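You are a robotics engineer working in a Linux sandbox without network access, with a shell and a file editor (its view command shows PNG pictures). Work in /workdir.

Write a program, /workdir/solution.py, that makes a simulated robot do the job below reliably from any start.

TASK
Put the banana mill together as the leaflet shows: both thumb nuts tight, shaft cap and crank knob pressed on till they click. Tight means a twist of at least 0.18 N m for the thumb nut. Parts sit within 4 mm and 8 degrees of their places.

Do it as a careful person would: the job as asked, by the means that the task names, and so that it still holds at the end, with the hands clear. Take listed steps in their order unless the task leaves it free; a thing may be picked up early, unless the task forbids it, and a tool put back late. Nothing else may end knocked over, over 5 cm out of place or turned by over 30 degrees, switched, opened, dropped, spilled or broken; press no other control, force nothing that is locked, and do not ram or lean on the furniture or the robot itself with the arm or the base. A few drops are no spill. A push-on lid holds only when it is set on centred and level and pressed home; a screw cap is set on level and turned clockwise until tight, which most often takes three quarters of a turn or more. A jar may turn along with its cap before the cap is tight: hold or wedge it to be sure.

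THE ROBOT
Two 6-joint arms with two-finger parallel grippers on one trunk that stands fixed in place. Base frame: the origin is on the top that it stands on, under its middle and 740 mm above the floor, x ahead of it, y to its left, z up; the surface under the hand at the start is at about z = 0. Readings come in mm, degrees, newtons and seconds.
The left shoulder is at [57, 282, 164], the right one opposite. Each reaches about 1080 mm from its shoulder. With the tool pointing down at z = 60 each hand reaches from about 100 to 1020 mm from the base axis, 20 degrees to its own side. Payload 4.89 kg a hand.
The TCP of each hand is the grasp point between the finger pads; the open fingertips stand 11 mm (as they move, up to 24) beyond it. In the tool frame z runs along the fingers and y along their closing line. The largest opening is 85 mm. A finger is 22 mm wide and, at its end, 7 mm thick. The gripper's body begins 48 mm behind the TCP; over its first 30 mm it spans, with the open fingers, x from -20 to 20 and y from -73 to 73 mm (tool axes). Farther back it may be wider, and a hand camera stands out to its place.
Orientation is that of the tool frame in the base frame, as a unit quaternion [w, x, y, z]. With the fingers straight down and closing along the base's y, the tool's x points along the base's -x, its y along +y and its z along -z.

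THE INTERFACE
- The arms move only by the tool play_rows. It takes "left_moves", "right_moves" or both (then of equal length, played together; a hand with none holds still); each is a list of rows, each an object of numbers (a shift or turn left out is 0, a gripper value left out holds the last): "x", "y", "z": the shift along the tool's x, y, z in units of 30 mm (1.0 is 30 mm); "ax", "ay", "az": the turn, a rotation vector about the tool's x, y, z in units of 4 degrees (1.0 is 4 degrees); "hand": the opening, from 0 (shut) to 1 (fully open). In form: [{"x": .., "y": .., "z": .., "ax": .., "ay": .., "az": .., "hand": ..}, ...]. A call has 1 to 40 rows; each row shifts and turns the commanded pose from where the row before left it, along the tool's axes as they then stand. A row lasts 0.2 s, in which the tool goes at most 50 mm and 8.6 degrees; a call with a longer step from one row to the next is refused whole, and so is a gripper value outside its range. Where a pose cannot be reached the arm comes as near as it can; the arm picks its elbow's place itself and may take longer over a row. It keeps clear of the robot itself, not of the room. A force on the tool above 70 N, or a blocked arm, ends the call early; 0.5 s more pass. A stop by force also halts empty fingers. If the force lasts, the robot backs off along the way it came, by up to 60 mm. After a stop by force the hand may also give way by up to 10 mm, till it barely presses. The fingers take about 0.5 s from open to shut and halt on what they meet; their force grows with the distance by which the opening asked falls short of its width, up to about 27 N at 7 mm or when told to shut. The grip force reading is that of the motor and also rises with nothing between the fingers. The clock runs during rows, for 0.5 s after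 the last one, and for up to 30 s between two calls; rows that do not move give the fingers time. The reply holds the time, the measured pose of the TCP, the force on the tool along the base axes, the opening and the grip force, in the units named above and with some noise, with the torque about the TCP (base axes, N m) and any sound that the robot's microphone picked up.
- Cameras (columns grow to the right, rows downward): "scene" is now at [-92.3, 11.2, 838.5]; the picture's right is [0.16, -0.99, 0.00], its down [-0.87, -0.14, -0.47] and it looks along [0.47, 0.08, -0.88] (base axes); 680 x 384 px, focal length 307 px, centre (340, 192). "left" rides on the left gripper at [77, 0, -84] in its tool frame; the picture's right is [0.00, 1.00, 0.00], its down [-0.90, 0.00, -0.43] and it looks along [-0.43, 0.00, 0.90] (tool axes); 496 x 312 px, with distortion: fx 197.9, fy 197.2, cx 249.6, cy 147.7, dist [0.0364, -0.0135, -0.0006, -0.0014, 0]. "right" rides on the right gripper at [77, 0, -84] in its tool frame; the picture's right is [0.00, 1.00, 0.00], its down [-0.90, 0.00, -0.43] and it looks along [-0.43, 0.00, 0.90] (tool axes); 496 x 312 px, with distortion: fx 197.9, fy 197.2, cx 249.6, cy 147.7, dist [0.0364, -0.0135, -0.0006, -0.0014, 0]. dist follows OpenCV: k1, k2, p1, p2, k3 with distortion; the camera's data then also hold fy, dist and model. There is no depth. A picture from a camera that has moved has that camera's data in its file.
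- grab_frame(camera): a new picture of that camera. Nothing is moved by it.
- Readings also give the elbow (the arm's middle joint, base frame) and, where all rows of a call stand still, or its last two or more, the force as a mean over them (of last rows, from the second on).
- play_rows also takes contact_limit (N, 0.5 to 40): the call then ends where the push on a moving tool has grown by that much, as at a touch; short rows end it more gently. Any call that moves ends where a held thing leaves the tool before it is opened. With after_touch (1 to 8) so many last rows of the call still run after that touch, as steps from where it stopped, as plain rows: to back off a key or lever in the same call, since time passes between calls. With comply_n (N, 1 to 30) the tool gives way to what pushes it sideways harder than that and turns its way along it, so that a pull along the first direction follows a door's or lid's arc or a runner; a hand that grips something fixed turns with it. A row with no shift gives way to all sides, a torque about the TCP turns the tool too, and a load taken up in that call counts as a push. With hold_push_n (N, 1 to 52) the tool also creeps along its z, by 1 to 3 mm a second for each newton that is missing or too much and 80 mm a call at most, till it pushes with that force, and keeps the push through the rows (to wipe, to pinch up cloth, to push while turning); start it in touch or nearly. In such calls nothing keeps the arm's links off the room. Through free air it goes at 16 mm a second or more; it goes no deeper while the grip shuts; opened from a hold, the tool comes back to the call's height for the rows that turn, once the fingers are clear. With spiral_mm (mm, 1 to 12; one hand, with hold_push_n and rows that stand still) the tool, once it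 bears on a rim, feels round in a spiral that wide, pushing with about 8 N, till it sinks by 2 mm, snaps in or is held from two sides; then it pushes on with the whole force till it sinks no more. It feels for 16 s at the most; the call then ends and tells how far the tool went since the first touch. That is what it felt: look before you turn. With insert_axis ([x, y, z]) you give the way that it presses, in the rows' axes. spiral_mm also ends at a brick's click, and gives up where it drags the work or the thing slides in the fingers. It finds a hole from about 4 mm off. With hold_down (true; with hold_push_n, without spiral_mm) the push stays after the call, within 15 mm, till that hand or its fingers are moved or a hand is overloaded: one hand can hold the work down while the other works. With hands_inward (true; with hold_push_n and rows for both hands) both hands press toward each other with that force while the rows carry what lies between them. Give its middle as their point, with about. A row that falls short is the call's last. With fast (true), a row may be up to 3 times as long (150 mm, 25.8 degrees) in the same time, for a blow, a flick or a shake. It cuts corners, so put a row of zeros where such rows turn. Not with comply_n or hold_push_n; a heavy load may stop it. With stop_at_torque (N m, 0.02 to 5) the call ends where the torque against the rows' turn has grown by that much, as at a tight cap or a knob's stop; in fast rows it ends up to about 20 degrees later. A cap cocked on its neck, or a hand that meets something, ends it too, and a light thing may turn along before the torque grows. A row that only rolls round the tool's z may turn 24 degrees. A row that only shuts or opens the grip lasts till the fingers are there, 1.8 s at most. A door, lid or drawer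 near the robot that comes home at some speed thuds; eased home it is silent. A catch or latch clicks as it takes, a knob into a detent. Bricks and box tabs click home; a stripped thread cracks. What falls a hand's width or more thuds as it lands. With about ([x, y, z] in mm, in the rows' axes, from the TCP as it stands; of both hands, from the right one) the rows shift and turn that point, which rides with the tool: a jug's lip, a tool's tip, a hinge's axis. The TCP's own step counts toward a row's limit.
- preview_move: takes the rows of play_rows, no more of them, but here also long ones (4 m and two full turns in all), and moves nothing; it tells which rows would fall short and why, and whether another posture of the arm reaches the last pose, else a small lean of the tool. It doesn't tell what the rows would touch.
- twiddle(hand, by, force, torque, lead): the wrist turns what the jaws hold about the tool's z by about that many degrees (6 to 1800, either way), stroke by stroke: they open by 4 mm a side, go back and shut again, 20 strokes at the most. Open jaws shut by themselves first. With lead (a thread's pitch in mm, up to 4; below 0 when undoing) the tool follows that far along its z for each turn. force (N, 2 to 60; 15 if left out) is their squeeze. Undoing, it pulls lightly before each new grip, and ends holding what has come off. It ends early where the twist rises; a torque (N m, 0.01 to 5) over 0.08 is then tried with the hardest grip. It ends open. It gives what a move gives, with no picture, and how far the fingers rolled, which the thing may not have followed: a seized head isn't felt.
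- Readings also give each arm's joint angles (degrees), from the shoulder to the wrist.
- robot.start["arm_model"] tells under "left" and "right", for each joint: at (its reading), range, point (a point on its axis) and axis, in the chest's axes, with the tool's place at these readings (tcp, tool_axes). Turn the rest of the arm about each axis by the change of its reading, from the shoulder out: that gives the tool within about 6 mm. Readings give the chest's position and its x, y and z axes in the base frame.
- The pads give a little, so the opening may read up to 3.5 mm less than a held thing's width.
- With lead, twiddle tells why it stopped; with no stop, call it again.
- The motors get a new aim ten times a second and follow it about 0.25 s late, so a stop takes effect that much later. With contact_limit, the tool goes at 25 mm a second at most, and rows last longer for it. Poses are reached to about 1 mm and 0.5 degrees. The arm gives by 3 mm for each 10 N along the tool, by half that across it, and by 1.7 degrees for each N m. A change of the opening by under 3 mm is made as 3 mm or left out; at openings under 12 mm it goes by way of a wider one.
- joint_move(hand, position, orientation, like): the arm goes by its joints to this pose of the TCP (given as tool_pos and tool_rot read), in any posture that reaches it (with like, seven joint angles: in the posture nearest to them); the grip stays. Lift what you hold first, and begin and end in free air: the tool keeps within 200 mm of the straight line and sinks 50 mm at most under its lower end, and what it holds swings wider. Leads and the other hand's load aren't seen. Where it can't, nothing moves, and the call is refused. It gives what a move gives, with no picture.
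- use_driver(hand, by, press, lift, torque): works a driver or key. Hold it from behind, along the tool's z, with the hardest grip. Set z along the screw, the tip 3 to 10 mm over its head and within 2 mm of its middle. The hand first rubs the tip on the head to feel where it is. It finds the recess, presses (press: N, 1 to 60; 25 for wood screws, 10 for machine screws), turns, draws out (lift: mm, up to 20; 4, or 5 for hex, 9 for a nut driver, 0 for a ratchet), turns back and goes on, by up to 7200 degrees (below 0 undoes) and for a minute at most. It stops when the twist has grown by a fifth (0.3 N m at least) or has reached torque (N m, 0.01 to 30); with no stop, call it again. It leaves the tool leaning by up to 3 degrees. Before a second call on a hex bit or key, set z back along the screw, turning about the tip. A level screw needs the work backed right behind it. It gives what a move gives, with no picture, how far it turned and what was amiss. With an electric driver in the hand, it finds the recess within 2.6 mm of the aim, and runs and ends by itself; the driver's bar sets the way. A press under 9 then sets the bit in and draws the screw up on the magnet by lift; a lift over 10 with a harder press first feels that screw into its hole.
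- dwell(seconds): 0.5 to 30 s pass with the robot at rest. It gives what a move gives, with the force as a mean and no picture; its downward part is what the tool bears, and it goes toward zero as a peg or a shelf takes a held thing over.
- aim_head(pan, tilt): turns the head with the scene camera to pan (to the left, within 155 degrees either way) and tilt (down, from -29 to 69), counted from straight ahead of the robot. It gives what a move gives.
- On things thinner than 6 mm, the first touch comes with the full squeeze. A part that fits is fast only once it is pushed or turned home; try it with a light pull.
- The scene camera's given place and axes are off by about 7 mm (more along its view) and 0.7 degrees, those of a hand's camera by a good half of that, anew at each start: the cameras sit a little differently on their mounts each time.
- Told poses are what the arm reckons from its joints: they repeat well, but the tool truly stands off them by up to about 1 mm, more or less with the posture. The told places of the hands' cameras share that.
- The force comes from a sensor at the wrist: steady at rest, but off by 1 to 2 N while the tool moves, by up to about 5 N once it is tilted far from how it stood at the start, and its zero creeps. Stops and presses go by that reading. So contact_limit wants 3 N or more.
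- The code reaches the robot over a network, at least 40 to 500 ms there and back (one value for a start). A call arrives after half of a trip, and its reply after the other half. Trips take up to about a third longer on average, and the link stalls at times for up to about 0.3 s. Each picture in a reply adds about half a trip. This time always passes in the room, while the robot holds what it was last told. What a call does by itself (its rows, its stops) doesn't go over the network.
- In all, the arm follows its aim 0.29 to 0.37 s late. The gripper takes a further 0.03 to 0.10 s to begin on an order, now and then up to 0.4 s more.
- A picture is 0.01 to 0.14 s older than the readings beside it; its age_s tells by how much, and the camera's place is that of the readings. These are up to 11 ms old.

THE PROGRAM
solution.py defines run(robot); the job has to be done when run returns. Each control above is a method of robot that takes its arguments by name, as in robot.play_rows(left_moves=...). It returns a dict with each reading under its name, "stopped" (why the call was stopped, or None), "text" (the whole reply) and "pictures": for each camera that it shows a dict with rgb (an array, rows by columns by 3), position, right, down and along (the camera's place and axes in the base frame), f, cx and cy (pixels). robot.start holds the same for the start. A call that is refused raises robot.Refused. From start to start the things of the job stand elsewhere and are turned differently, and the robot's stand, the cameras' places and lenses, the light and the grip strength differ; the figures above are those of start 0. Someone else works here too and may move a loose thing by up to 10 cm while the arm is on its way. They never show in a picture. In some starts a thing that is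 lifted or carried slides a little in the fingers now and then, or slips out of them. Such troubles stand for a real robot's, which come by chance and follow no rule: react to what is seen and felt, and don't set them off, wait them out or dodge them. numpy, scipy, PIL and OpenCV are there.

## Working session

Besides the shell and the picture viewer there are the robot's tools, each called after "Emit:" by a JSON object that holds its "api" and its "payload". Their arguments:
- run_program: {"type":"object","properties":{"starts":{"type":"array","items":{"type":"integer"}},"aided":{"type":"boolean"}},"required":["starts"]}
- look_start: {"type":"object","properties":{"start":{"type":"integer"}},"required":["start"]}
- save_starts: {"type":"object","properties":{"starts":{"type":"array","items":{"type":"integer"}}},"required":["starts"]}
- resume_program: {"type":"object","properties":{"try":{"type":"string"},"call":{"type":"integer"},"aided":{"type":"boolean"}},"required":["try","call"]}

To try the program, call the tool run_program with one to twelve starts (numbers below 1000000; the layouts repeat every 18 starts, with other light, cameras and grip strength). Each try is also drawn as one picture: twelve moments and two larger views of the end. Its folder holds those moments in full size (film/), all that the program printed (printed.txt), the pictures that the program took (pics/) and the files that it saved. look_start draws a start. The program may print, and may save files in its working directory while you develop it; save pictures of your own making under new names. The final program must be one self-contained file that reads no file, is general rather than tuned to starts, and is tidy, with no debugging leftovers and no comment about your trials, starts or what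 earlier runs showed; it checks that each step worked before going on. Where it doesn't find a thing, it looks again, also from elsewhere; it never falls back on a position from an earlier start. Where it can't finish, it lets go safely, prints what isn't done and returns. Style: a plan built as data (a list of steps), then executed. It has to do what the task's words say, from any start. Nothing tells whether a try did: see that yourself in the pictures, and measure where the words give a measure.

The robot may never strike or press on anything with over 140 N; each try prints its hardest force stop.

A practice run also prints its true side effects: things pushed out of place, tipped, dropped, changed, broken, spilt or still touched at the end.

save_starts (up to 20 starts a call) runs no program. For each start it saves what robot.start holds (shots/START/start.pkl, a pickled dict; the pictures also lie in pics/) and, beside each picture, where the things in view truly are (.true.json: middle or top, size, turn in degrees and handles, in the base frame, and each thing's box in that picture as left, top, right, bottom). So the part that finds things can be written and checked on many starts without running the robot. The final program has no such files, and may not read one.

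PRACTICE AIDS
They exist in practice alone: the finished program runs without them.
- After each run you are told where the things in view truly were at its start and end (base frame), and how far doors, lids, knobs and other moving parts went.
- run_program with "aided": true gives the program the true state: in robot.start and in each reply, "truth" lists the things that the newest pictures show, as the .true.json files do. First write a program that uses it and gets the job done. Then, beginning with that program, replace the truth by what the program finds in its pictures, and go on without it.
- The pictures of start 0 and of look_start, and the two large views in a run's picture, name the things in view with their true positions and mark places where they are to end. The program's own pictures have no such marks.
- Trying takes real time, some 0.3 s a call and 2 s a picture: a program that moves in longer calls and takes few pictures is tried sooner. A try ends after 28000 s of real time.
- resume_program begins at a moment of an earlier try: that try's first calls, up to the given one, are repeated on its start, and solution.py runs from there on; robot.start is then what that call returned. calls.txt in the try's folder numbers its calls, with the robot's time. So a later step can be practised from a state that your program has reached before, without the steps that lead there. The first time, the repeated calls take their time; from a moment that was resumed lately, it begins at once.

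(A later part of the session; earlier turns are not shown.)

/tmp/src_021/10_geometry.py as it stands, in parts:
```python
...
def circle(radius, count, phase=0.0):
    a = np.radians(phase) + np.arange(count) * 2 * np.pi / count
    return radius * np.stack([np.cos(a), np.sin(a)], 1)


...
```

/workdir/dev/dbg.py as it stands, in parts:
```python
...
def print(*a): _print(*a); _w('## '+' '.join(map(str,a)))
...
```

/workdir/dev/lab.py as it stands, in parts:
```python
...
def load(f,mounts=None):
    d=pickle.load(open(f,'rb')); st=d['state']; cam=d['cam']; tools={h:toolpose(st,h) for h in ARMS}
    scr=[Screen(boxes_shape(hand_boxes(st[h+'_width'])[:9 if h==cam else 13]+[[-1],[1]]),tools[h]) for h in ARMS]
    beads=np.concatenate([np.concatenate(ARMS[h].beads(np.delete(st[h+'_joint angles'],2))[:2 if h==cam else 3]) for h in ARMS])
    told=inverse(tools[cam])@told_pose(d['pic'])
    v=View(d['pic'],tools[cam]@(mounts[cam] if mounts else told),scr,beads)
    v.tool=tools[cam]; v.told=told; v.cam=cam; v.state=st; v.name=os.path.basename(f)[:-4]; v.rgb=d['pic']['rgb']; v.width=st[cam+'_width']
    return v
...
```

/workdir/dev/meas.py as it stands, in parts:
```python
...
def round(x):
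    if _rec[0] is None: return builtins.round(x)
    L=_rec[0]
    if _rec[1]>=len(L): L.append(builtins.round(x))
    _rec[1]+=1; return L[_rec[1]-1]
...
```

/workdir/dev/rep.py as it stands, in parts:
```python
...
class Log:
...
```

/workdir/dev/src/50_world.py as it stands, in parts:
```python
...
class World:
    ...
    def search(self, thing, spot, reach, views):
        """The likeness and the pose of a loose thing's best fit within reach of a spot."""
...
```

View /workdir/runs/026_start128/film.png

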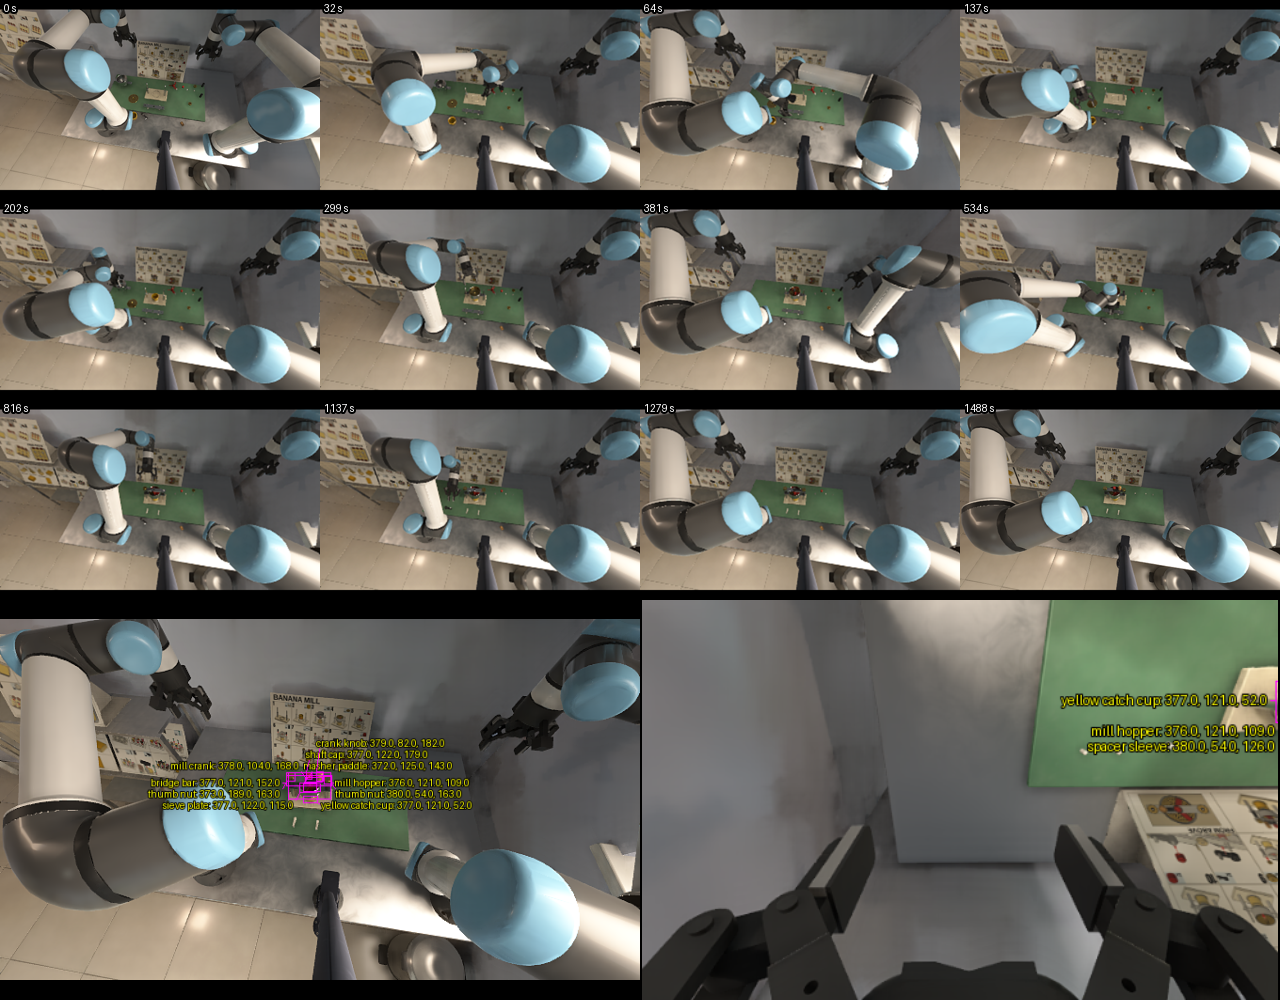

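```bash
cd /workdir; sed -n 1560,2018p solution.py
```

```text
        return hand

    def hand_near(self, spot):
        return self.hands['left' if spot[1] > 100 else 'right']

    # Finding things.

    def explore(self):
        """Find the board, calibrate both hand cameras on the base and find every part."""
        for hand in sorted(self.hands.values(), key=lambda hand: -hand.arm.side * hand.pose[1, 3]):
            hand.park()
        world = self.world = World(self.find_board(), [(0, 0)] + [hand.arm.foot[:2] for hand in self.hands.values()])
        self.explored, views = False, []
        for hand in self.hands.values():
            own = self.survey(hand, 320)
            if world.base.pose is None:
                world.base.pose = self.find_base(hand, own)
            own += hand.look_at(apply(world.base.pose, 15 * Z), 90, 250, (15, 35, 35, 35))
            world.base.pose = hand.calibrate(own, world.base)
            views += own
        world.board = refine_board(world.board, views)
        world.find_parts(views)
        self.explored = True

    def find_board(self):
        for pan, tilt in ((8, 60), (-10, 55), (25, 55)):
            self.call('aim_head', pan=pan, tilt=tilt)
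            picture = self.call('grab_frame', camera='scene')['pictures']['scene']
            board = find_board(View(picture, told_pose(picture), *self.robot_outline()))
            if board is not None:
                return levelled(board, 0)
        raise Trouble('the board is not to be seen')

    def find_base(self, hand, views):
        world = self.world
        score, T = world.find(world.base, views)
        if score < LIKELY:
            score, T = world.find(world.base, views + self.survey(hand, 400, 30))
        if score < LIKELY:
            raise Trouble('the base of the mill is not to be seen')
        return world.base.nearest(T, world.board)

    def survey(self, hand, distance, slant=10):
        """Views of a hand's half of the board and of the table round it."""
        self.take_turn(hand)
        corners = np.array([(320, 70, 0), (320, -150, 0), (110, -170, 0), (110, 70, 0)]) * (-hand.arm.side, 1, 1)
        spots = apply(self.world.board, corners)
        return [view for spot in spots for view in hand.look_at(spot, 120, distance, [slant])]

    def seek(self, thing):
        """Look for a thing round the place where it last was, then all over the table."""
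        last = None if thing.pose is None else thing.middle * (1, 1, 0) + BOARD_TOP * Z
        thing.pose, thing.seat, thing.lost = None, None, False

        def looks():
            if last is not None:
                yield self.take_turn(self.hand_near(last)).look_at(last, 130, 260, (10, 30, 30), self.world.screens())
            for distance, slant in ((300, 10), (260, 35)):
                yield [view for hand in self.hands.values() for view in self.survey(hand, distance, slant)]

        best = (LIKELY, None)
        for views in looks():
            best = likeliest([best, self.world.find(thing, views)])
            if best[0] > SURE:
                break
        thing.pose = best[1]
        if thing.pose is None:
            raise Trouble(f'a {thing.kind.name} is not to be seen')

    def close_views(self, hand, thing, earlier=()):
        radius = thing.shape.radius
        self.take_turn(hand)
        return hand.look_at(thing.middle, radius, 135 + radius, (30, 30), self.world.screens(thing), earlier)

    def examine(self, hand, thing):
        """Look closely at a thing from two sides and renew its pose. Returns the views."""
        views = self.close_views(hand, thing)
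        if thing.seat is None:
            score, T = self.world.search(thing, thing.middle, 10, views)
        else:
            self.track_mill(views)
            score, T = self.world.search_over_seat(thing, 70, views)
        if score < (LIKELY if thing.seat is None else PART_SEEN):
            self.world.miss(thing)
            raise Trouble(f'the {thing.kind.name} is not where it was')
        thing.pose = self.world.unsunk(thing.shape, T)
        return views

    def track_mill(self, views):
        """Renew the mill's pose from views of it, and take any slight lean that they show out of their cameras."""
        world, base = self.world, self.world.base
        support, motion = world.sight_mill(views)
        if support < MILL_SEEN:
            score, T = world.search(base, base.middle, 130, views)
            if score > LIKELY:
                world.move_mill(levelled(base.nearest(T, base.pose)))
                support, motion = world.sight_mill(views)
        if support < MILL_SEEN:
            raise Trouble('the mill is not to be made out')
        seen = motion @ base.pose
        world.move_mill(levelled(seen))
        for view in views:
            view.camera = base.pose @ inverse(seen) @ view.camera

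    # Taking and leaving things.

    def plan(self, thing, goals, fitting, hands=None):
        return plan_move(hands or list(self.hands.values()), thing, goals, self.world.room(thing), fitting)

    def plan_lay_down(self, thing, hands=None):
        """The best way to lay a thing on a free spot, as upright as one hold allows."""
        for goals in lying_poses(thing.kind, self.world.free_spots(thing.middle)[0]):
            move = self.plan(thing, goals, False, hands)
            if move is not None:
                return move
        return None

    def pick(self, thing, move, views):
        hand, width, world = self.take_turn(move.hand), move.pinch.width, self.world
        T = move.start @ inverse(move.grip)
        hand.approach(T @ shift(z=-55), -T[:3, 2], opening(world.room(thing), T, width))
        view, screens = hand.look(), world.screens(thing)
        thing.pose = fit(thing.shape, move.start, [view, *views], (3, 3, 0.2, 0.2, 0.2, 3), screens)
        if likeness(thing.kind, thing.pose, [view], screens)[0] < UNLIKE:
            raise Trouble(f'the {thing.kind.name} has moved')
        T = thing.pose @ inverse(move.grip)
        hand.line(T @ shift(z=-40))
        if hand.feel_toward(T, 6, 5) and gap(hand.pose, T)[0] > 3:
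            hand.failures.append(T)
            raise Trouble(f'the fingers met something on their way to the {thing.kind.name}')
        hand.settle(T)
        miss = (inverse(hand.pose) @ T)[:3, 3] * (1, 0, 1)
        hand.set_width(0)
        if not -4 < hand.width - width < 2.5:
            if hand.width < 1.5:
                world.miss(thing)
            else:
                hand.failures.append(T)
            hand.set_width(max(width, hand.width) + 13)
            raise Trouble(f'the fingers did not close on the {thing.kind.name} as they should')
        hand.load, hand.grip, hand.pinch = thing, shift(*miss) @ move.grip, move.pinch
        thing.seat = None
        hand.withdraw(Z, 30)

    def release(self, hand):
        thing, hand.load = hand.load, None
        hand.set_width(opening(self.world.room(thing), hand.aim, hand.pinch.width))
        hand.withdraw(-hand.aim[:3, 2], 60)

    def lay_down(self, hand, goal):
        T = goal @ inverse(hand.grip)
        hand.approach(moved(T, 15 * Z), Z)
        hand.feel_toward(moved(T, -4 * Z), 4, 2)
        self.release(hand)

    def let_go(self):
        """Lay down whatever is held, and bring both hands into the open."""
        for hand in self.hands.values():
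            if self.room(hand.load).box_gap(hand.pose, hand.boxes()) < hand.TRAVEL_GAP and self.explored:
                hand.withdraw(Z if hand.load else -hand.aim[:3, 2], 10)
            if hand.load is not None:
                for goals in lying_poses(hand.load.kind, self.world.free_spots(hand.load.middle)[0]):
                    i = stance(hand, np.array(goals) @ inverse(hand.grip), hand.pinch.width, self.room(hand.load))[1]
                    if i is not None:
                        self.lay_down(self.take_turn(hand), goals[i])
                        break

    # Fitting parts.

    def carrier(self, step):
        return next(thing for thing in self.world.mill() if thing.kind.name == step.carrier)

    def seat_frame(self, step):
        """The mill's frame, moved along with the play of the part that carries a step's seat."""
        mill, carrier = self.world.base.pose, self.carrier(step)
        if carrier.seat is None:
            return mill
        followed = carrier.pose @ inverse(carrier.seat)
        return levelled(followed if step.keyed else pose(mill[:3, :3], followed[:3, 3]))

    def seats(self, step):
        frame = self.seat_frame(step)
        return [frame @ moved(S, step.seat) for S in KINDS[step.kind].symmetries()]

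    def examine_carrier(self, step):
        """Look closely how the part that carries a step's seat is turned."""
        carrier = self.carrier(step)
        views = self.close_views(self.hand_near(carrier.middle), carrier)
        self.track_mill(views)
        self.world.sight_play(carrier, views, wrap(np.arange(0, carrier.kind.period, 8), carrier.kind.period), 4)

    def choose(self, step):
        """Of the loose things of a step's kind, the one that is best to take."""
        things = [thing for thing in self.world.things if thing.kind.name == step.kind and thing.seat is None]
        known = [thing for thing in things if thing in self.world.known()]
        if len(known) < 2:
            return (known or things)[0]
        moves = [self.plan(thing, self.seats(step), True) for thing in known]
        return known[np.argmin([move.cost if move else np.inf for move in moves])]

    def fetch(self, step, thing):
        """Pick a thing up so that it can be fitted, by way of a free spot if need be. Returns the move."""
        for _ in range(4):
            move = self.plan(thing, self.seats(step), True) or self.plan_lay_down(thing)
            hand = move.hand if move else self.hand_near(thing.middle)
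            views = self.examine(hand, thing)
            move = self.plan(thing, self.seats(step), True, [hand]) or self.plan(thing, self.seats(step), True)
            if move is not None:
                self.pick(thing, move, views)
                return move
            move = self.plan_lay_down(thing)
            if move is None:
                break
            self.pick(thing, move, views)
            self.lay_down(move.hand, move.goal)
        if thing.seat is None:
            self.world.miss(thing)
        raise Trouble(f'there is no way to take hold of the {thing.kind.name}')

    def sight_grip(self, hand, view, doubtful):
        """Renew the pose of the held thing if the view shows that it has moved in the fingers."""
        thing, closing = hand.load, hand.pose[:3, 1]
        down = unit(closing * closing[2] - Z)
        frame = pose(np.column_stack([np.cross(closing, down), closing, down]), (thing.pose @ hand.pinch.frame)[:3, 3])
        slid = self.world.search_in_fingers(thing, frame, view)
        before, after = (likeness(thing.kind, T, [view], self.world.screens(thing))[0] for T in (thing.pose, slid))
        if after > before + (0.03 if doubtful else 0.12):
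            thing.pose, hand.grip = slid, inverse(hand.pose) @ slid
        if max(before, after) < UNLIKE:
            raise Trouble(f'the {thing.kind.name} does not lie in the fingers as it should')

    def take_aim(self, hand, step, seat, doubtful):
        """From above the seat, measure the mill and the held thing. Returns the tool pose that seats it."""
        view = hand.look()
        self.track_mill([view])
        if self.carrier(step) is not self.world.base:
            self.world.sight_play(self.carrier(step), [view])
        goal = self.seat_frame(step) @ seat
        self.sight_grip(hand, view, doubtful)
        if not hand.load.kind.period:
            axis = hand.load.pose[:3, 2]
            upright = spin(swing(axis, Z * np.sign(axis[2]))) @ hand.load.pose
            goal = pose(upright[:3, :3], goal[:3, 3])
        return moved(goal @ inverse(hand.grip), step.proud * Z)

    def clicked(self):
        return any('snap' in sound or 'click' in sound for sound in self.sounds)

    def lower(self, hand, step, home, sag):
        """Lower the held thing from over its seat, feeling for the way in. Returns how far it stays over it.

        The thing may truly be higher than that by its sag in the fingers, which has only been seen, not felt.
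        """
        def height():
            return 0 if self.clicked() else hand.pose[2, 3] - home[2, 3]

        def go_down(limit):
            hand.feel_toward(moved(hand.aim, -(height() + 7) * Z), limit)

        def spiral():
            hand.push_down(8, spiral_mm=4 if height() + sag > step.entry - 6 else 2.5)

        def wriggle():
            if step.keyed and hand.load.kind.period:
                angles = [*range(0, 15, 3), *range(15, -15, -3), *range(-15, 1, 3)]
                hand.push_down(7, [turned(hand.aim, angle * Z, hand.load.pose[:3, 3]) for angle in angles])

        hand.line(moved(home, (step.entry + 4) * Z))
        hand.settle(hand.aim)
        go_down(4)
        if height() <= SEAT_TOLERANCE < height() + sag and not self.clicked():
            spiral()
        for way_in in (lambda: None, spiral, wriggle, spiral):
            if height() > SEAT_TOLERANCE:
                way_in()
            if height() > SEAT_TOLERANCE:
                go_down(8)
        return height()

    def fit_in(self, step, thing, move):
        """Carry a held thing to its seat and leave it there."""
        hand, seat, self.sounds = move.hand, inverse(self.seat_frame(step)) @ move.goal, []
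        first_grip = hand.grip
        hand.carry(moved(move.goal @ inverse(hand.grip), (step.proud + step.entry + 16) * Z))
        for doubtful in (False,) if step.keyed else (False, True):
            home = self.take_aim(hand, step, seat, doubtful)
            sag = max(0, (home @ first_grip - home @ hand.grip)[2, 3]) if step.entry < SHALLOW_ENTRY else 0
            height = self.lower(hand, step, home, sag)
            lowest = -4 - sag - 0.05 * np.linalg.norm(hand.pinch.frame[:2, 3])
            if lowest < height < np.clip(step.entry - 8, SEAT_TOLERANCE, 6):
                thing.seat = turn(Z, self.true_up(hand, step)) @ seat if step.keyed else seat
                self.release(hand)
                return
            hand.feel_toward(moved(hand.aim, (step.entry + 16 - height) * Z), 12, 5)
        raise Trouble(f'the {thing.kind.name} does not go down onto its seat')

    def true_up(self, hand, step):
        """Swing a held thing round the shaft, and its carrier with it, till the crank points along the mill.

        Returns the angle by which it still stands off.
        """
        mill, carrier = self.world.base.pose, self.carrier(step)

        def angle():
            return heading(apply(inverse(mill) @ hand.load.pose, (CRANK_ARM - step.seat[0]) * X))

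        before = angle()
        if abs(before) > 2.5:
            turns = np.linspace(0, -before, 2 + int(abs(before) / 4))
            poses = [turned(hand.aim, share * Z, mill[:3, 3]) for share in turns]
            room, obstacles = self.room(hand.load), hand.obstacles()
            poses = list(itertools.takewhile(lambda T: hand.slack(T, room, obstacles) > -8, poses))
            hand.play(poses + poses[-1:], contact_limit=10)
            carrier.pose = turned(carrier.pose, (angle() - before) * Z, mill[:3, 3])
        return angle()

    def is_seated(self, thing, proud=0.0):
        """Look from three sides whether a thing sits on its seat, or at most so proud of it."""
        views = [self.active.look()]
        views += self.close_views(self.active, thing, views)
        self.track_mill(views)
        support, T = self.world.search_over_seat(thing, 24, views)
        if support < PART_SEEN:
            return False
        proper = self.world.base.pose @ thing.seat
        thing.pose = pose((turn(Z, spin_of(T @ inverse(proper))[2]) @ proper)[:3, :3], T[:3, 3])
        return T[2, 3] - proper[2, 3] < proud + SEAT_TOLERANCE

    def upright_stance(self, point, width, thing):
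        """A hand and its pose with the fingertips straight down at a point, and the wrist near its middle."""
        tools = [shift(*point) @ turn(Z, yaw) @ DOWN @ shift(z=-fingertip(width)) for yaw in range(0, 360, 15)]
        for hand in (self.active, self.active.other):
            i = stance(hand, tools, width, self.world.room(thing))[1]
            if i is not None:
                return self.take_turn(hand), tools[i]
        raise Trouble(f'neither hand can get at the {thing.kind.name}')

    def twirl(self, thing, turns):
        """Turn a nut on its post by each of these angles, till something stops it. Returns what did."""
        width, stopped = thing.kind.pinches[0].width, None
        hand, T = self.upright_stance(apply(self.world.base.pose @ thing.seat, 6.5 * Z), width, thing)
        hand.approach(T, Z, width + 13)
        for angle in turns:
            hand.line(pose(hand.aim[:3, :3], T[:3, 3]))
            hand.settle(hand.aim)
            stopped = self.call('twiddle', hand=hand.name, by=angle, force=20, torque=NUT_TORQUE * (1 + (angle < 0)),
                                lead=NUT_PITCH * (1 if angle > 0 else -1))['stopped']
            hand.aim = hand.pose
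            if stopped:
                break
        hand.set_width(width + 13)
        hand.withdraw(Z, 60)
        return stopped or 'it keeps turning'

    def screw(self, thing):
        """Turn a nut that sits on its post down till it is tight."""
        stopped = self.twirl(thing, [1800] * 6)
        if 'torque asked' not in stopped:
            raise Trouble(f'the nut did not come tight ({stopped})')
        if not self.is_seated(thing):
            self.twirl(thing, [-720])
            raise Trouble('the nut came tight before it was down')

    def press(self, thing):
        """Press a thing home with the shut fingers, ever harder, till it clicks."""
        if self.clicked():
            return
        hand, T = self.upright_stance(apply(thing.pose, thing.shape.corners[:, 2].max() * Z), 0, thing)
        hand.approach(moved(T, 12 * Z), Z, 0)
        hand.settle(hand.aim)
        if hand.feel_toward(moved(T, -6 * Z), 4, 2):
            for force in (10, 18, 26, 34, 42, 50):
                if not self.clicked():
                    hand.push_down(force)
        hand.withdraw(Z, 70)
        hand.set_width(FULL_WIDTH)
        if not self.clicked():
            raise Trouble(f'the {thing.kind.name} did not click')
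        if not self.is_seated(thing):
            raise Trouble(f'the {thing.kind.name} is not down on its seat')

    def recover(self, step, thing):
        """Find a thing that is not where it was thought to be; it may have fallen onto its seat."""
        if thing.pose is not None and thing.seat is None:
            seat = min(self.seats(step), key=lambda T: gap(T, thing.pose)[1])
            if np.linalg.norm((seat - thing.pose)[:2, 3]) < 15:
                thing.pose, thing.seat, thing.lost = seat, inverse(self.world.base.pose) @ seat, False
                return
        self.seek(thing)

    def attempt(self, step, thing):
        """Fit one part and make it fast, beginning from wherever it now is."""
        self.let_go()
        if thing not in self.world.known():
            self.recover(step, thing)
        if thing.seat is None or not self.is_seated(thing, step.proud):
            if step.keyed:
                self.examine_carrier(step)
            self.fit_in(step, thing, self.fetch(step, thing))
            if not self.is_seated(thing, step.proud):
                raise Trouble(f'the {step.kind} does not sit on its seat')
        if step.finish is not None:
            step.finish(self, thing)

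    def perform(self, step):
        thing, self.sounds = self.choose(step), []
        persist(step.name, lambda: self.attempt(step, thing), STEP_ATTEMPTS)

    def stand_back(self):
        self.let_go()
        for hand in self.hands.values():
            hand.park()


# ---------------------------------------------------------------------------
# The plan: the leaflet's steps, in its order.
# ---------------------------------------------------------------------------

@dataclass
class Step:
    name: str
    kind: str
    seat: tuple              # where the part's origin belongs, in the mill's frame
    entry: float             # how far it goes down from its first possible touch
    carrier: str = 'base'    # the part that it goes onto or into
    keyed: bool = False      # its place turns with that part
    proud: float = 0.0       # how far it stands over its seat till it is made fast
    finish: object = None    # the skill that makes it fast


PLAN = [
    Step('cup into the ring', 'cup', (0, 0, 15.8), 5),
    Step('hopper over the posts', 'hopper', (0, 0, 60.3), 69),
    Step('sieve into the hopper', 'sieve', (0, 0, 87.3), 37, 'hopper'),
    Step('paddle onto the pin', 'paddle', (0, 0, 90.3), 22, 'sieve'),
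    Step('left sleeve', 'sleeve', (-POST_X, 0, 89.3), 65),
    Step('right sleeve', 'sleeve', (POST_X, 0, 89.3), 65),
    Step('bridge over the posts', 'bridge', (0, 0, 132), 33),
    Step('left thumb nut', 'nut', (-POST_X, 0, 140), 6, proud=8, finish=Cell.screw),
    Step('right thumb nut', 'nut', (POST_X, 0, 140), 6, proud=8, finish=Cell.screw),
    Step('crank onto the shaft', 'crank', (0, 0, 140), 25, 'paddle', keyed=True),
    Step('shaft cap', 'cap', (0, 0, 155.3), 7, 'crank', proud=1.5, finish=Cell.press),
    Step('crank knob', 'knob', (CRANK_ARM, 0, 149.8), 13, 'crank', keyed=True, proud=1.5, finish=Cell.press),
]


def run(robot):
    cell, to_do = Cell(robot), list(PLAN)
    try:
        persist('looking round', cell.explore)
        while to_do:
            cell.perform(to_do[0])
            print(f'{to_do.pop(0).name}: done')
    except Trouble as trouble:
        print(f'Giving up: {trouble}. Not done: {", ".join(step.name for step in to_do)}.')
    try:
        persist('standing back', cell.stand_back)
    except Trouble:
        print('The hands could not be parked.')
```

```bash
cd /workdir; ls runs/026_start128/film; ls runs/026_start128/pics | wc -l; ls runs/026_start128/pics | tail -n 14; f=$(ls runs/026_start128/pics/*.json | tail -n 1); echo $f; cat $f; echo; grep -n -E "NUT_TORQUE|NUT_PITCH|SEAT_TOLERANCE" solution.py | head -4; ls shots | head -30; ls shots/0 shots/0/pics 2>/dev/null; cat shots/0/pics/000_scene.true.json | head -c 3000
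```

```text
00_0s.png
01_32s.png
02_64s.png
03_137s.png
04_202s.png
05_299s.png
06_381s.png
07_534s.png
08_816s.png
09_1137s.png
10_1279s.png
11_1488s.png
262
494_right.json
494_right.png
499_right.json
499_right.png
501_right.json
501_right.png
503_right.json
503_right.png
511_right.json
511_right.png
513_right.json
513_right.png
515_right.json
515_right.png
runs/026_start128/pics/515_right.json
{"position": [434.9, -17.8, 288.4], "right": [-0.8653, -0.5014, 0.0042], "down": [-0.2807, 0.4914, 0.8245], "along": [-0.4154, 0.7122, -0.566], "f": 197.9, "cx": 249.6, "cy": 147.7, "fy": 197.2, "dist": [0.0364, -0.0135, -0.0006, -0.0014, 0], "model": "radial", "age_s": 0.019}
1505:SEAT_TOLERANCE = 3.0
1507:NUT_TORQUE, NUT_PITCH = 0.28, 1.25
1830:        if height() <= SEAT_TOLERANCE < height() + sag and not self.clicked():
1833:            if height() > SEAT_TOLERANCE:
0
1
10
11
12
13
14
15
16
17
2
3
4
5
6
7
8
9
shots/0:
pics
start.pkl

shots/0/pics:
000_left.json
000_left.png
000_left.true.json
000_right.json
000_right.png
000_right.true.json
000_scene.json
000_scene.png
000_scene.true.json
{"time_s": 0.0, "things": [{"name": "yellow catch cup", "centre": [175.0, 304.0, 20.0], "size": [56.0, 56.0, 40.0], "yaw": 131.0, "tilt": 0, "foot_top_z": [0.0, 40.0], "box": [239, 220, 262, 239]}, {"name": "mill hopper", "centre": [443.0, 382.0, 48.0], "size": [162.0, 91.0, 64.0], "yaw": -109.0, "tilt": 0, "foot_top_z": [16.0, 80.0], "box": [228, 130, 273, 161]}, {"name": "sieve plate", "centre": [292.0, 480.0, 28.0], "size": [83.0, 83.0, 24.0], "yaw": 73.0, "tilt": 0, "foot_top_z": [16.0, 40.0], "box": [193, 177, 221, 200]}, {"name": "masher paddle", "centre": [492.0, 14.0, 53.0], "size": [65.0, 75.0, 74.0], "yaw": -93.0, "tilt": 0, "foot_top_z": [16.0, 90.0], "box": [354, 142, 375, 163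]}, {"name": "spacer sleeve", "centre": [522.0, -147.0, 38.0], "size": [18.0, 18.0, 43.0], "yaw": 131.0, "tilt": 0, "foot_top_z": [16.0, 59.0], "box": [411, 146, 420, 158]}, {"name": "spacer sleeve", "centre": [410.0, -200.0, 38.0], "size": [18.0, 18.0, 43.0], "yaw": -175.0, "tilt": 0, "foot_top_z": [16.0, 59.0], "box": [427, 178, 436, 190]}, {"name": "bridge bar", "centre": [260.0, 120.0, 30.0], "size": [164.0, 26.0, 8.0], "yaw": -90.0, "tilt": 0, "foot_top_z": [26.0, 34.0], "box": [291, 205, 347, 222]}, {"name": "mill crank", "centre": [195.0, 77.0, 12.0], "size": [58.0, 25.0, 24.0], "yaw": -84.0, "tilt": 0, "foot_top_z": [0.0, 24.0], "box": [319, 234, 340, 244]}, {"name": "thumb nut", "centre": [386.0, -259.0, 24.0], "size": [27.0, 27.0, 15.0], "yaw": -164.0, "tilt": 0, "foot_top_z": [16.0, 31.0], "box": [445, 190, 455, 200]}, {"name": "thumb nut", "centre": [363.0, -212.0, 24.0], "size": [27.0, 27.0, 15.0], "yaw": -112.0, "tilt": 0, "foot_top_z": [16.0, 31.0], "box": [429, 195, 439, 204]}, {"name": "shaft cap", "centre": [497.0, 80.0, 24.0], "size": [19.0, 19.0, 16.0], "yaw": -16.0, "tilt": 0, "foot_top_z": [16.0, 32.0], "box": [342, 148, 348, 155]}, {"name": "crank knob", "centre": [315.0, -10.0, 27.0], "size": [23.0, 23.0, 32.0], "yaw": 113.0, "tilt": 87, "foot_top_z": [15.0, 39.0], "box": [359, 199, 371, 208]}, {"name": "mill leaflet", "centre": [647.0, 120.0, 133.0], "size": [420.0, 193.0, 265.0], "yaw": -90.0, "tilt": 0, "foot_top_z": [0.0, 265.0], "box": [275, 37, 412, 149]}, {"name": "mill base", "centre": [375.0, 120.0, 93.0], "size": [180.0, 100.0, 154.0], "yaw": -90.0, "tilt": 0, "foot_top_z": [16.0, 170.0], "box": [294, 149, 357, 200]}, {"name": "green prep board", "centre": [375.0, 120.0, 15.0], "size": [800.0, 330.0, 30.0], "yaw": -90.0, "tilt": 0, "foot_top_z":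 [0.0, 30.0], "box": [185, 126, 456, 254]}]}
```

```bash
cd /workdir; cat dev/mont.py; cat dev/rep.py | head -80; cat dev/mkd.sh; ls dev; cat dev/why.py
```

```text
import sys,pickle,numpy as np,cv2,glob,os
# usage: mont.py out cols scale files...
out,cols,sc=sys.argv[1],int(sys.argv[2]),float(sys.argv[3]); ims=[]
for f in sys.argv[4:]:
    if f.endswith('.pkl'): im=pickle.load(open(f,'rb'))['pic']['rgb'][:,:,::-1]
    else: im=cv2.imread(f)
    im=np.ascontiguousarray(im)
    im=cv2.resize(im,(int(496*sc),int(312*sc)),interpolation=cv2.INTER_CUBIC if sc>=1 else cv2.INTER_AREA)
    cv2.putText(im,os.path.basename(f)[:-4],(4,14),0,0.5,(0,255,255),1); ims.append(im)
while len(ims)%cols: ims.append(ims[0]*0)
cv2.imwrite(out,np.vstack([np.hstack(ims[i:i+cols]) for i in range(0,len(ims),cols)]))
exec(open('/workdir/dev/lab.py').read())
def readlog(run):
    f=open(glob.glob(f'/workdir/runs/{run}*/log.pkl')[0] if not os.path.exists(f'/workdir/runs/{run}/log.pkl') else f'/workdir/runs/{run}/log.pkl','rb'); L=[]
    try:
        while 1: L.append(pickle.load(f))
    except Exception: pass
    return L
class Log:
    class Refused(Exception): pass
    def __init__(s,run):
        L=readlog(run); s.calls=[e for e in L if e[0]!='snap']; s.snaps={e[2]['n']:e[2] for e in L if e[0]=='snap'}; s.start=s.calls[0][2]
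    def truth(s,n):
        """newest truth of each thing as of call n"""
        return s.calls[n][2].get('truth')
    def cell(s,n):
        """the cell as it was at picture n, the hand and the view"""
        c=Cell(s); sn=s.snaps[n]
        for e in s.calls[:n]:
            if isinstance(e[2],dict) and e[0]!='grab_frame': c.readings.update(e[2])
        W=c.world=World(sn['board'],[(0,0)]+[h.arm.foot[:2] for h in c.hands.values()]); c.explored=True
        for t,(k,T,seat,lost) in zip(W.things,sn['things']): t.pose,t.seat,t.lost=T,seat,lost
        for h,H in c.hands.items():
            H.mount=sn['mounts'][h]; H.aim=H.pose
            if h in sn['load']: i,H.grip,p=sn['load'][h]; H.load=W.things[i]; H.pinch=H.load.kind.pinches[p]
        H=c.hands[sn['hand']]; pic=s.calls[n][2]['pictures'][H.name]
        v=View(pic,H.pose@H.mount,*c.robot_outline(H)); v.rgb=pic['rgb']; v.name=str(n)
        return c,H,v
def named(W,k): return [t for t in W.things if t.kind.name==k]
def ps(T): return '(%.1f %.1f %.1f|t%.1f h%.0f)'%(*T[:3,3],angle_between(T[:3,2],Z),heading(T[:3,0]))
import re
def aims(run):
    """picture numbers at which take_aim began"""
    out=[]; pics=[]
    for l in open(f'/workdir/runs/{run}/trace.txt'):
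        m=re.search(r'@(\d+) pic',l)
        if m: pics.append(int(m.group(1)))
        if l.startswith(' mill_likeness'): first=pics[-1]
        if l.startswith('take_aim'): out.append((first,[p for p in pics if p>first]))
    return out
def true_mid(L,n,kind,near):
    c=[t for t in L.truth(n) or [] if KIND.get(t['name'])==kind]
    if not c: return None
    return min(c,key=lambda t:np.linalg.norm(t['centre']-near))
def mid_of(t,T): return apply(T,[6.5,0,37] if t.kind.name=='paddle' else [0,0,77] if t.kind.name=='base' else t.shape.middle)
def checks(run):
    out=[]; pics=[]
    for l in open(f'/workdir/runs/{run}/trace.txt'):
        m=re.search(r'@(\d+) pic',l)
        if m: pics.append(int(m.group(1)))
        if l.startswith('mill_likeness'): first=pics[-1]
        if l.startswith('seated?'): out.append([p for p in pics if p>=first])
    return out
cd /workdir/dev; cat src/*.py trace.py dbg.py > ../solution.py
Q.pkl
ab.py
aided.py
c4.py
c5.py
c6.py
calib0.py
calib1.py
calib2.py
calib3.py
col.pkl
col.py
col2.py
d1.py
d10.py
d2.py
d3.py
d4.py
d5.py
d6.py
d7.py
d8.py
d9.py
dbg.py
e1.py
e2.py
e3.py
e4.py
e5.py
e6.py
e7.py
e8.py
e9.py
ed.py
err0.pkl
err1.pkl
err2.pkl
ev.py
explib.py
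f0.txt
f8.txt
fake.py
found0.pkl
found1.pkl
found10.pkl
found11.pkl
found12.pkl
found13.pkl
found14.pkl
found15.pkl
found16.pkl
found17.pkl
found2.pkl
found3.pkl
found4.pkl
found5.pkl
found6.pkl
found7.pkl
found8.pkl
found9.pkl
g1.py
g2.py
g3.py
g4.py
g5.py
g6.py
g7.py
g8.py
hand0.py
held.pkl
lab.py
mc.py
meas.py
mk.sh
mkd.sh
mont.py
mount0.pkl
mounts.pkl
o1.txt
o2.txt
ortho.py
p1.py
p2.py
p3.py
parts0.py
phys.py
rep.py
resnap.py
src
st.py
t1.py
t2.py
t_arm.py
tmp_over.py
trace.py
truth0.pkl
v1.py
v2.py
v3.py
v4.py
v5.py
v6.py
vis0.py
viz.py
why.py
exec(open('/workdir/dev/rep.py').read())
NAME={v:k for k,v in KIND.items()}
for run in sys.argv[1:]:
    run=os.path.basename(run); L=Log(run); last=0; seen=set()
    for l in open(f'/workdir/runs/{run}/trace.txt'):
        m=re.search(r'@(\d+) ',l)
        if m: last=int(m.group(1))
        if l.startswith('## ') and ': done' not in l and 'Giving' not in l and 'parked' not in l:
            if l in seen: continue
            seen.add(l); k=next((s.kind for s in PLAN if l.startswith('## '+s.name)),None); hist=[]
            for n in range(0,min(last+12,len(L.calls))):
                if isinstance(L.calls[n][2],dict):
                    for t in L.calls[n][2].get('truth') or []:
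                        if KIND.get(t['name'])==k:
                            e=(*map(int,t['centre']),int(t['tilt']))
                            if all(np.abs(np.subtract(e,h[1])).max()>2 for h in hist[-3:]): hist.append((n,e))
            print(run[4:],last,l[3:70].strip(),'|',' '.join(f'@{n}{e}'.replace(' ','') for n,e in hist[-4:]))
```

```bash
cd /workdir; export OMP_NUM_THREADS=1; P=runs/026_start128/pics; python3 dev/mont.py /tmp/m128.png 3 1.0 $P/494_right.png $P/499_right.png $P/501_right.png $P/503_right.png $P/513_right.png $P/515_right.png
python3 - <<'E'
import cv2,numpy as np
ims=[]
for s in (122,124,128,131):
    im=cv2.imread(f'/workdir/runs/026_start{s}/film.png')
    sub=im[600:,:640].astype(int)
    m=(sub[...,0]>200)&(sub[...,2]>200)&(sub[...,1]<80)
    ys,xs=np.nonzero(m); cx,cy=int(xs.mean()),int(ys.mean())+600
    print(s,im.shape,xs.min(),xs.max(),ys.min(),ys.max())
    c=cv2.resize(im[cy-40:cy+40,cx-50:cx+50],None,fx=6,fy=6,interpolation=cv2.INTER_NEAREST); cv2.putText(c,str(s),(5,20),0,0.7,(255,255,255),2); ims.append(c)
cv2.imwrite('/tmp/marks.png',np.vstack([np.hstack(ims[:2]),np.hstack(ims[2:])]))
E
```

```text
122 (1000, 1280, 3) 304 367 154 220
124 (1000, 1280, 3) 311 359 149 206
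128 (1000, 1280, 3) 284 333 149 203
131 (1000, 1280, 3) 298 351 149 207
```

View /tmp/m128.png

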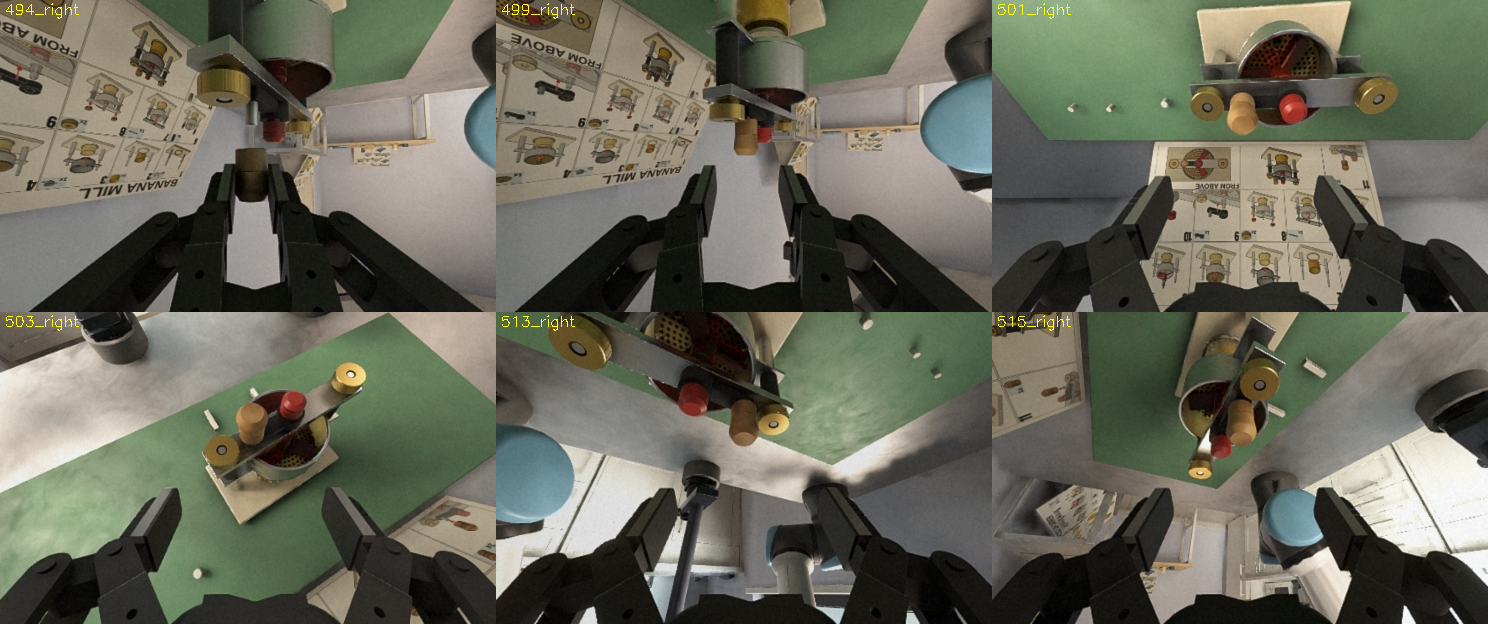

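View /tmp/marks.png

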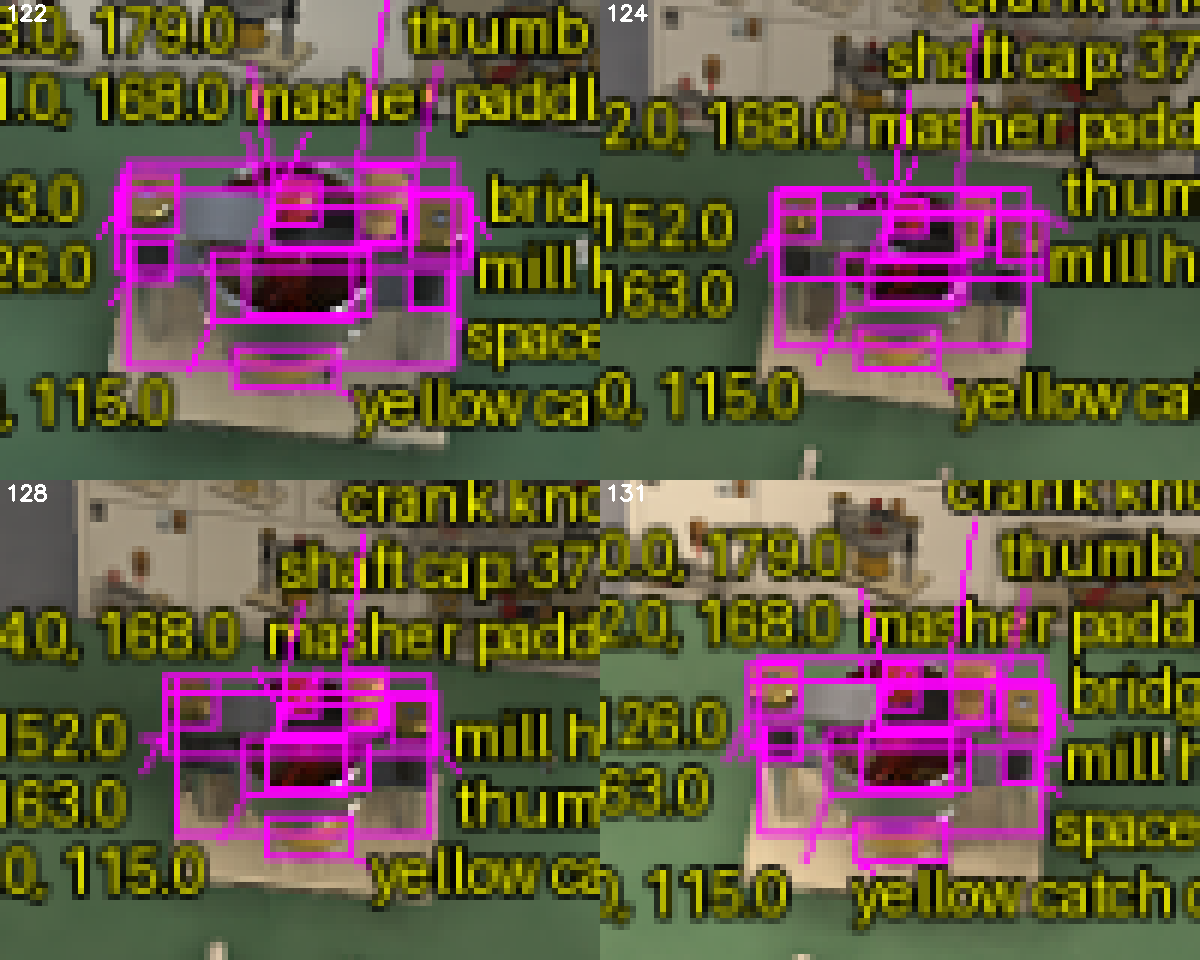

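```bash
cd /workdir; export OMP_NUM_THREADS=1 OPENBLAS_NUM_THREADS=1
python3 - <<'E'
import json,glob,numpy as np,subprocess
# pictures after the bridge step whose camera sees the left post from the side
P='/workdir/runs/026_start128/pics/'
p=np.array([374,189,126.]); c=[]
for f in sorted(glob.glob(P+'*.json')):
    d=json.load(open(f)); n=int(f.split('/')[-1][:3])
    v=p-np.array(d['position']); z=v@d['along']
    if z<30 or n<290: continue
    u=d['cx']+d['f']*(v@d['right'])/z; w=d['cy']+d['f']*(v@d['down'])/z
    if 30<u<466 and 20<w<170: c.append((np.degrees(np.arctan2(-v[2],np.hypot(*v[:2])))+0.08*np.linalg.norm(v),n,f[:-5]+'.png',round(u),round(w)))
c.sort(); print([(round(a),n,u,w) for a,n,f,u,w in c[:9]])
import cv2
ims=[]
for a,n,f,u,w in c[:6]:
    im=cv2.imread(f); im=np.clip((im/255.)**0.7*255,0,255).astype(np.uint8); cv2.circle(im,(u,w),3,(255,0,255),1); cv2.putText(im,str(n),(4,300),0,0.6,(0,255,255),2); ims.append(im)
cv2.imwrite('/tmp/sl.png',np.vstack([np.hstack(ims[:3]),np.hstack(ims[3:])]))
E
cat > dev/drift.py <<'E'
exec(open('/workdir/dev/rep.py').read())
for run in sys.argv[1:]:
    run=os.path.basename(run)
    if not os.path.exists(f'/workdir/runs/{run}/log.pkl'): continue
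    L=Log(run); marks=[]; last=0
    for l in open(f'/workdir/runs/{run}/trace.txt'):
        m=re.search(r'@(\d+) ',l)
        if m: last=int(m.group(1))
        if l.startswith('## ') and ': done' in l: marks.append((last,l[3:].split(':')[0]))
    prev=None; out=[]
    for n,e in enumerate(L.calls):
        if not isinstance(e[2],dict): continue
        for t in e[2].get('truth') or []:
            if t['name']=='mill base':
                cur=np.array([*t['centre'][:2],t['yaw']])
                if prev is not None and np.abs(cur-prev[1]).max()>=1.5:
                    out.append(f"{next((s for k,s in marks if k>=n),'?')}@{prev[0]}-{n}:{(cur-prev[1]).astype(int).tolist()}")
                prev=(n,cur)
    print(run,'; '.join(out))
E
python3 dev/drift.py runs/020_* runs/025_* runs/019_*
```

```text
[(35, 499, 288, 103), (37, 494, 296, 99), (56, 401, 248, 142), (58, 427, 286, 133), (59, 515, 211, 136), (64, 335, 354, 76), (67, 477, 254, 157), (68, 357, 387, 133), (68, 307, 249, 80)]
020_start42 
020_start43 
020_start46 
020_start47 
020_start51 
020_start52 
020_start56 
020_start58 
020_start62 
020_start67 
020_start68 
020_start86 
025_start100 right thumb nut@301-302:[-3, -2, 2]
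025_start102 
025_start112 
025_start113 
025_start114 
025_start115 
025_start116 
025_start117 
025_start118 
025_start119 
025_start120 
025_start121 
019_start36 
019_start37 
019_start38 
019_start39 
019_start40 
019_start41 
019_start44 
019_start45 
019_start48 
019_start49 
019_start50 
019_start53 
```

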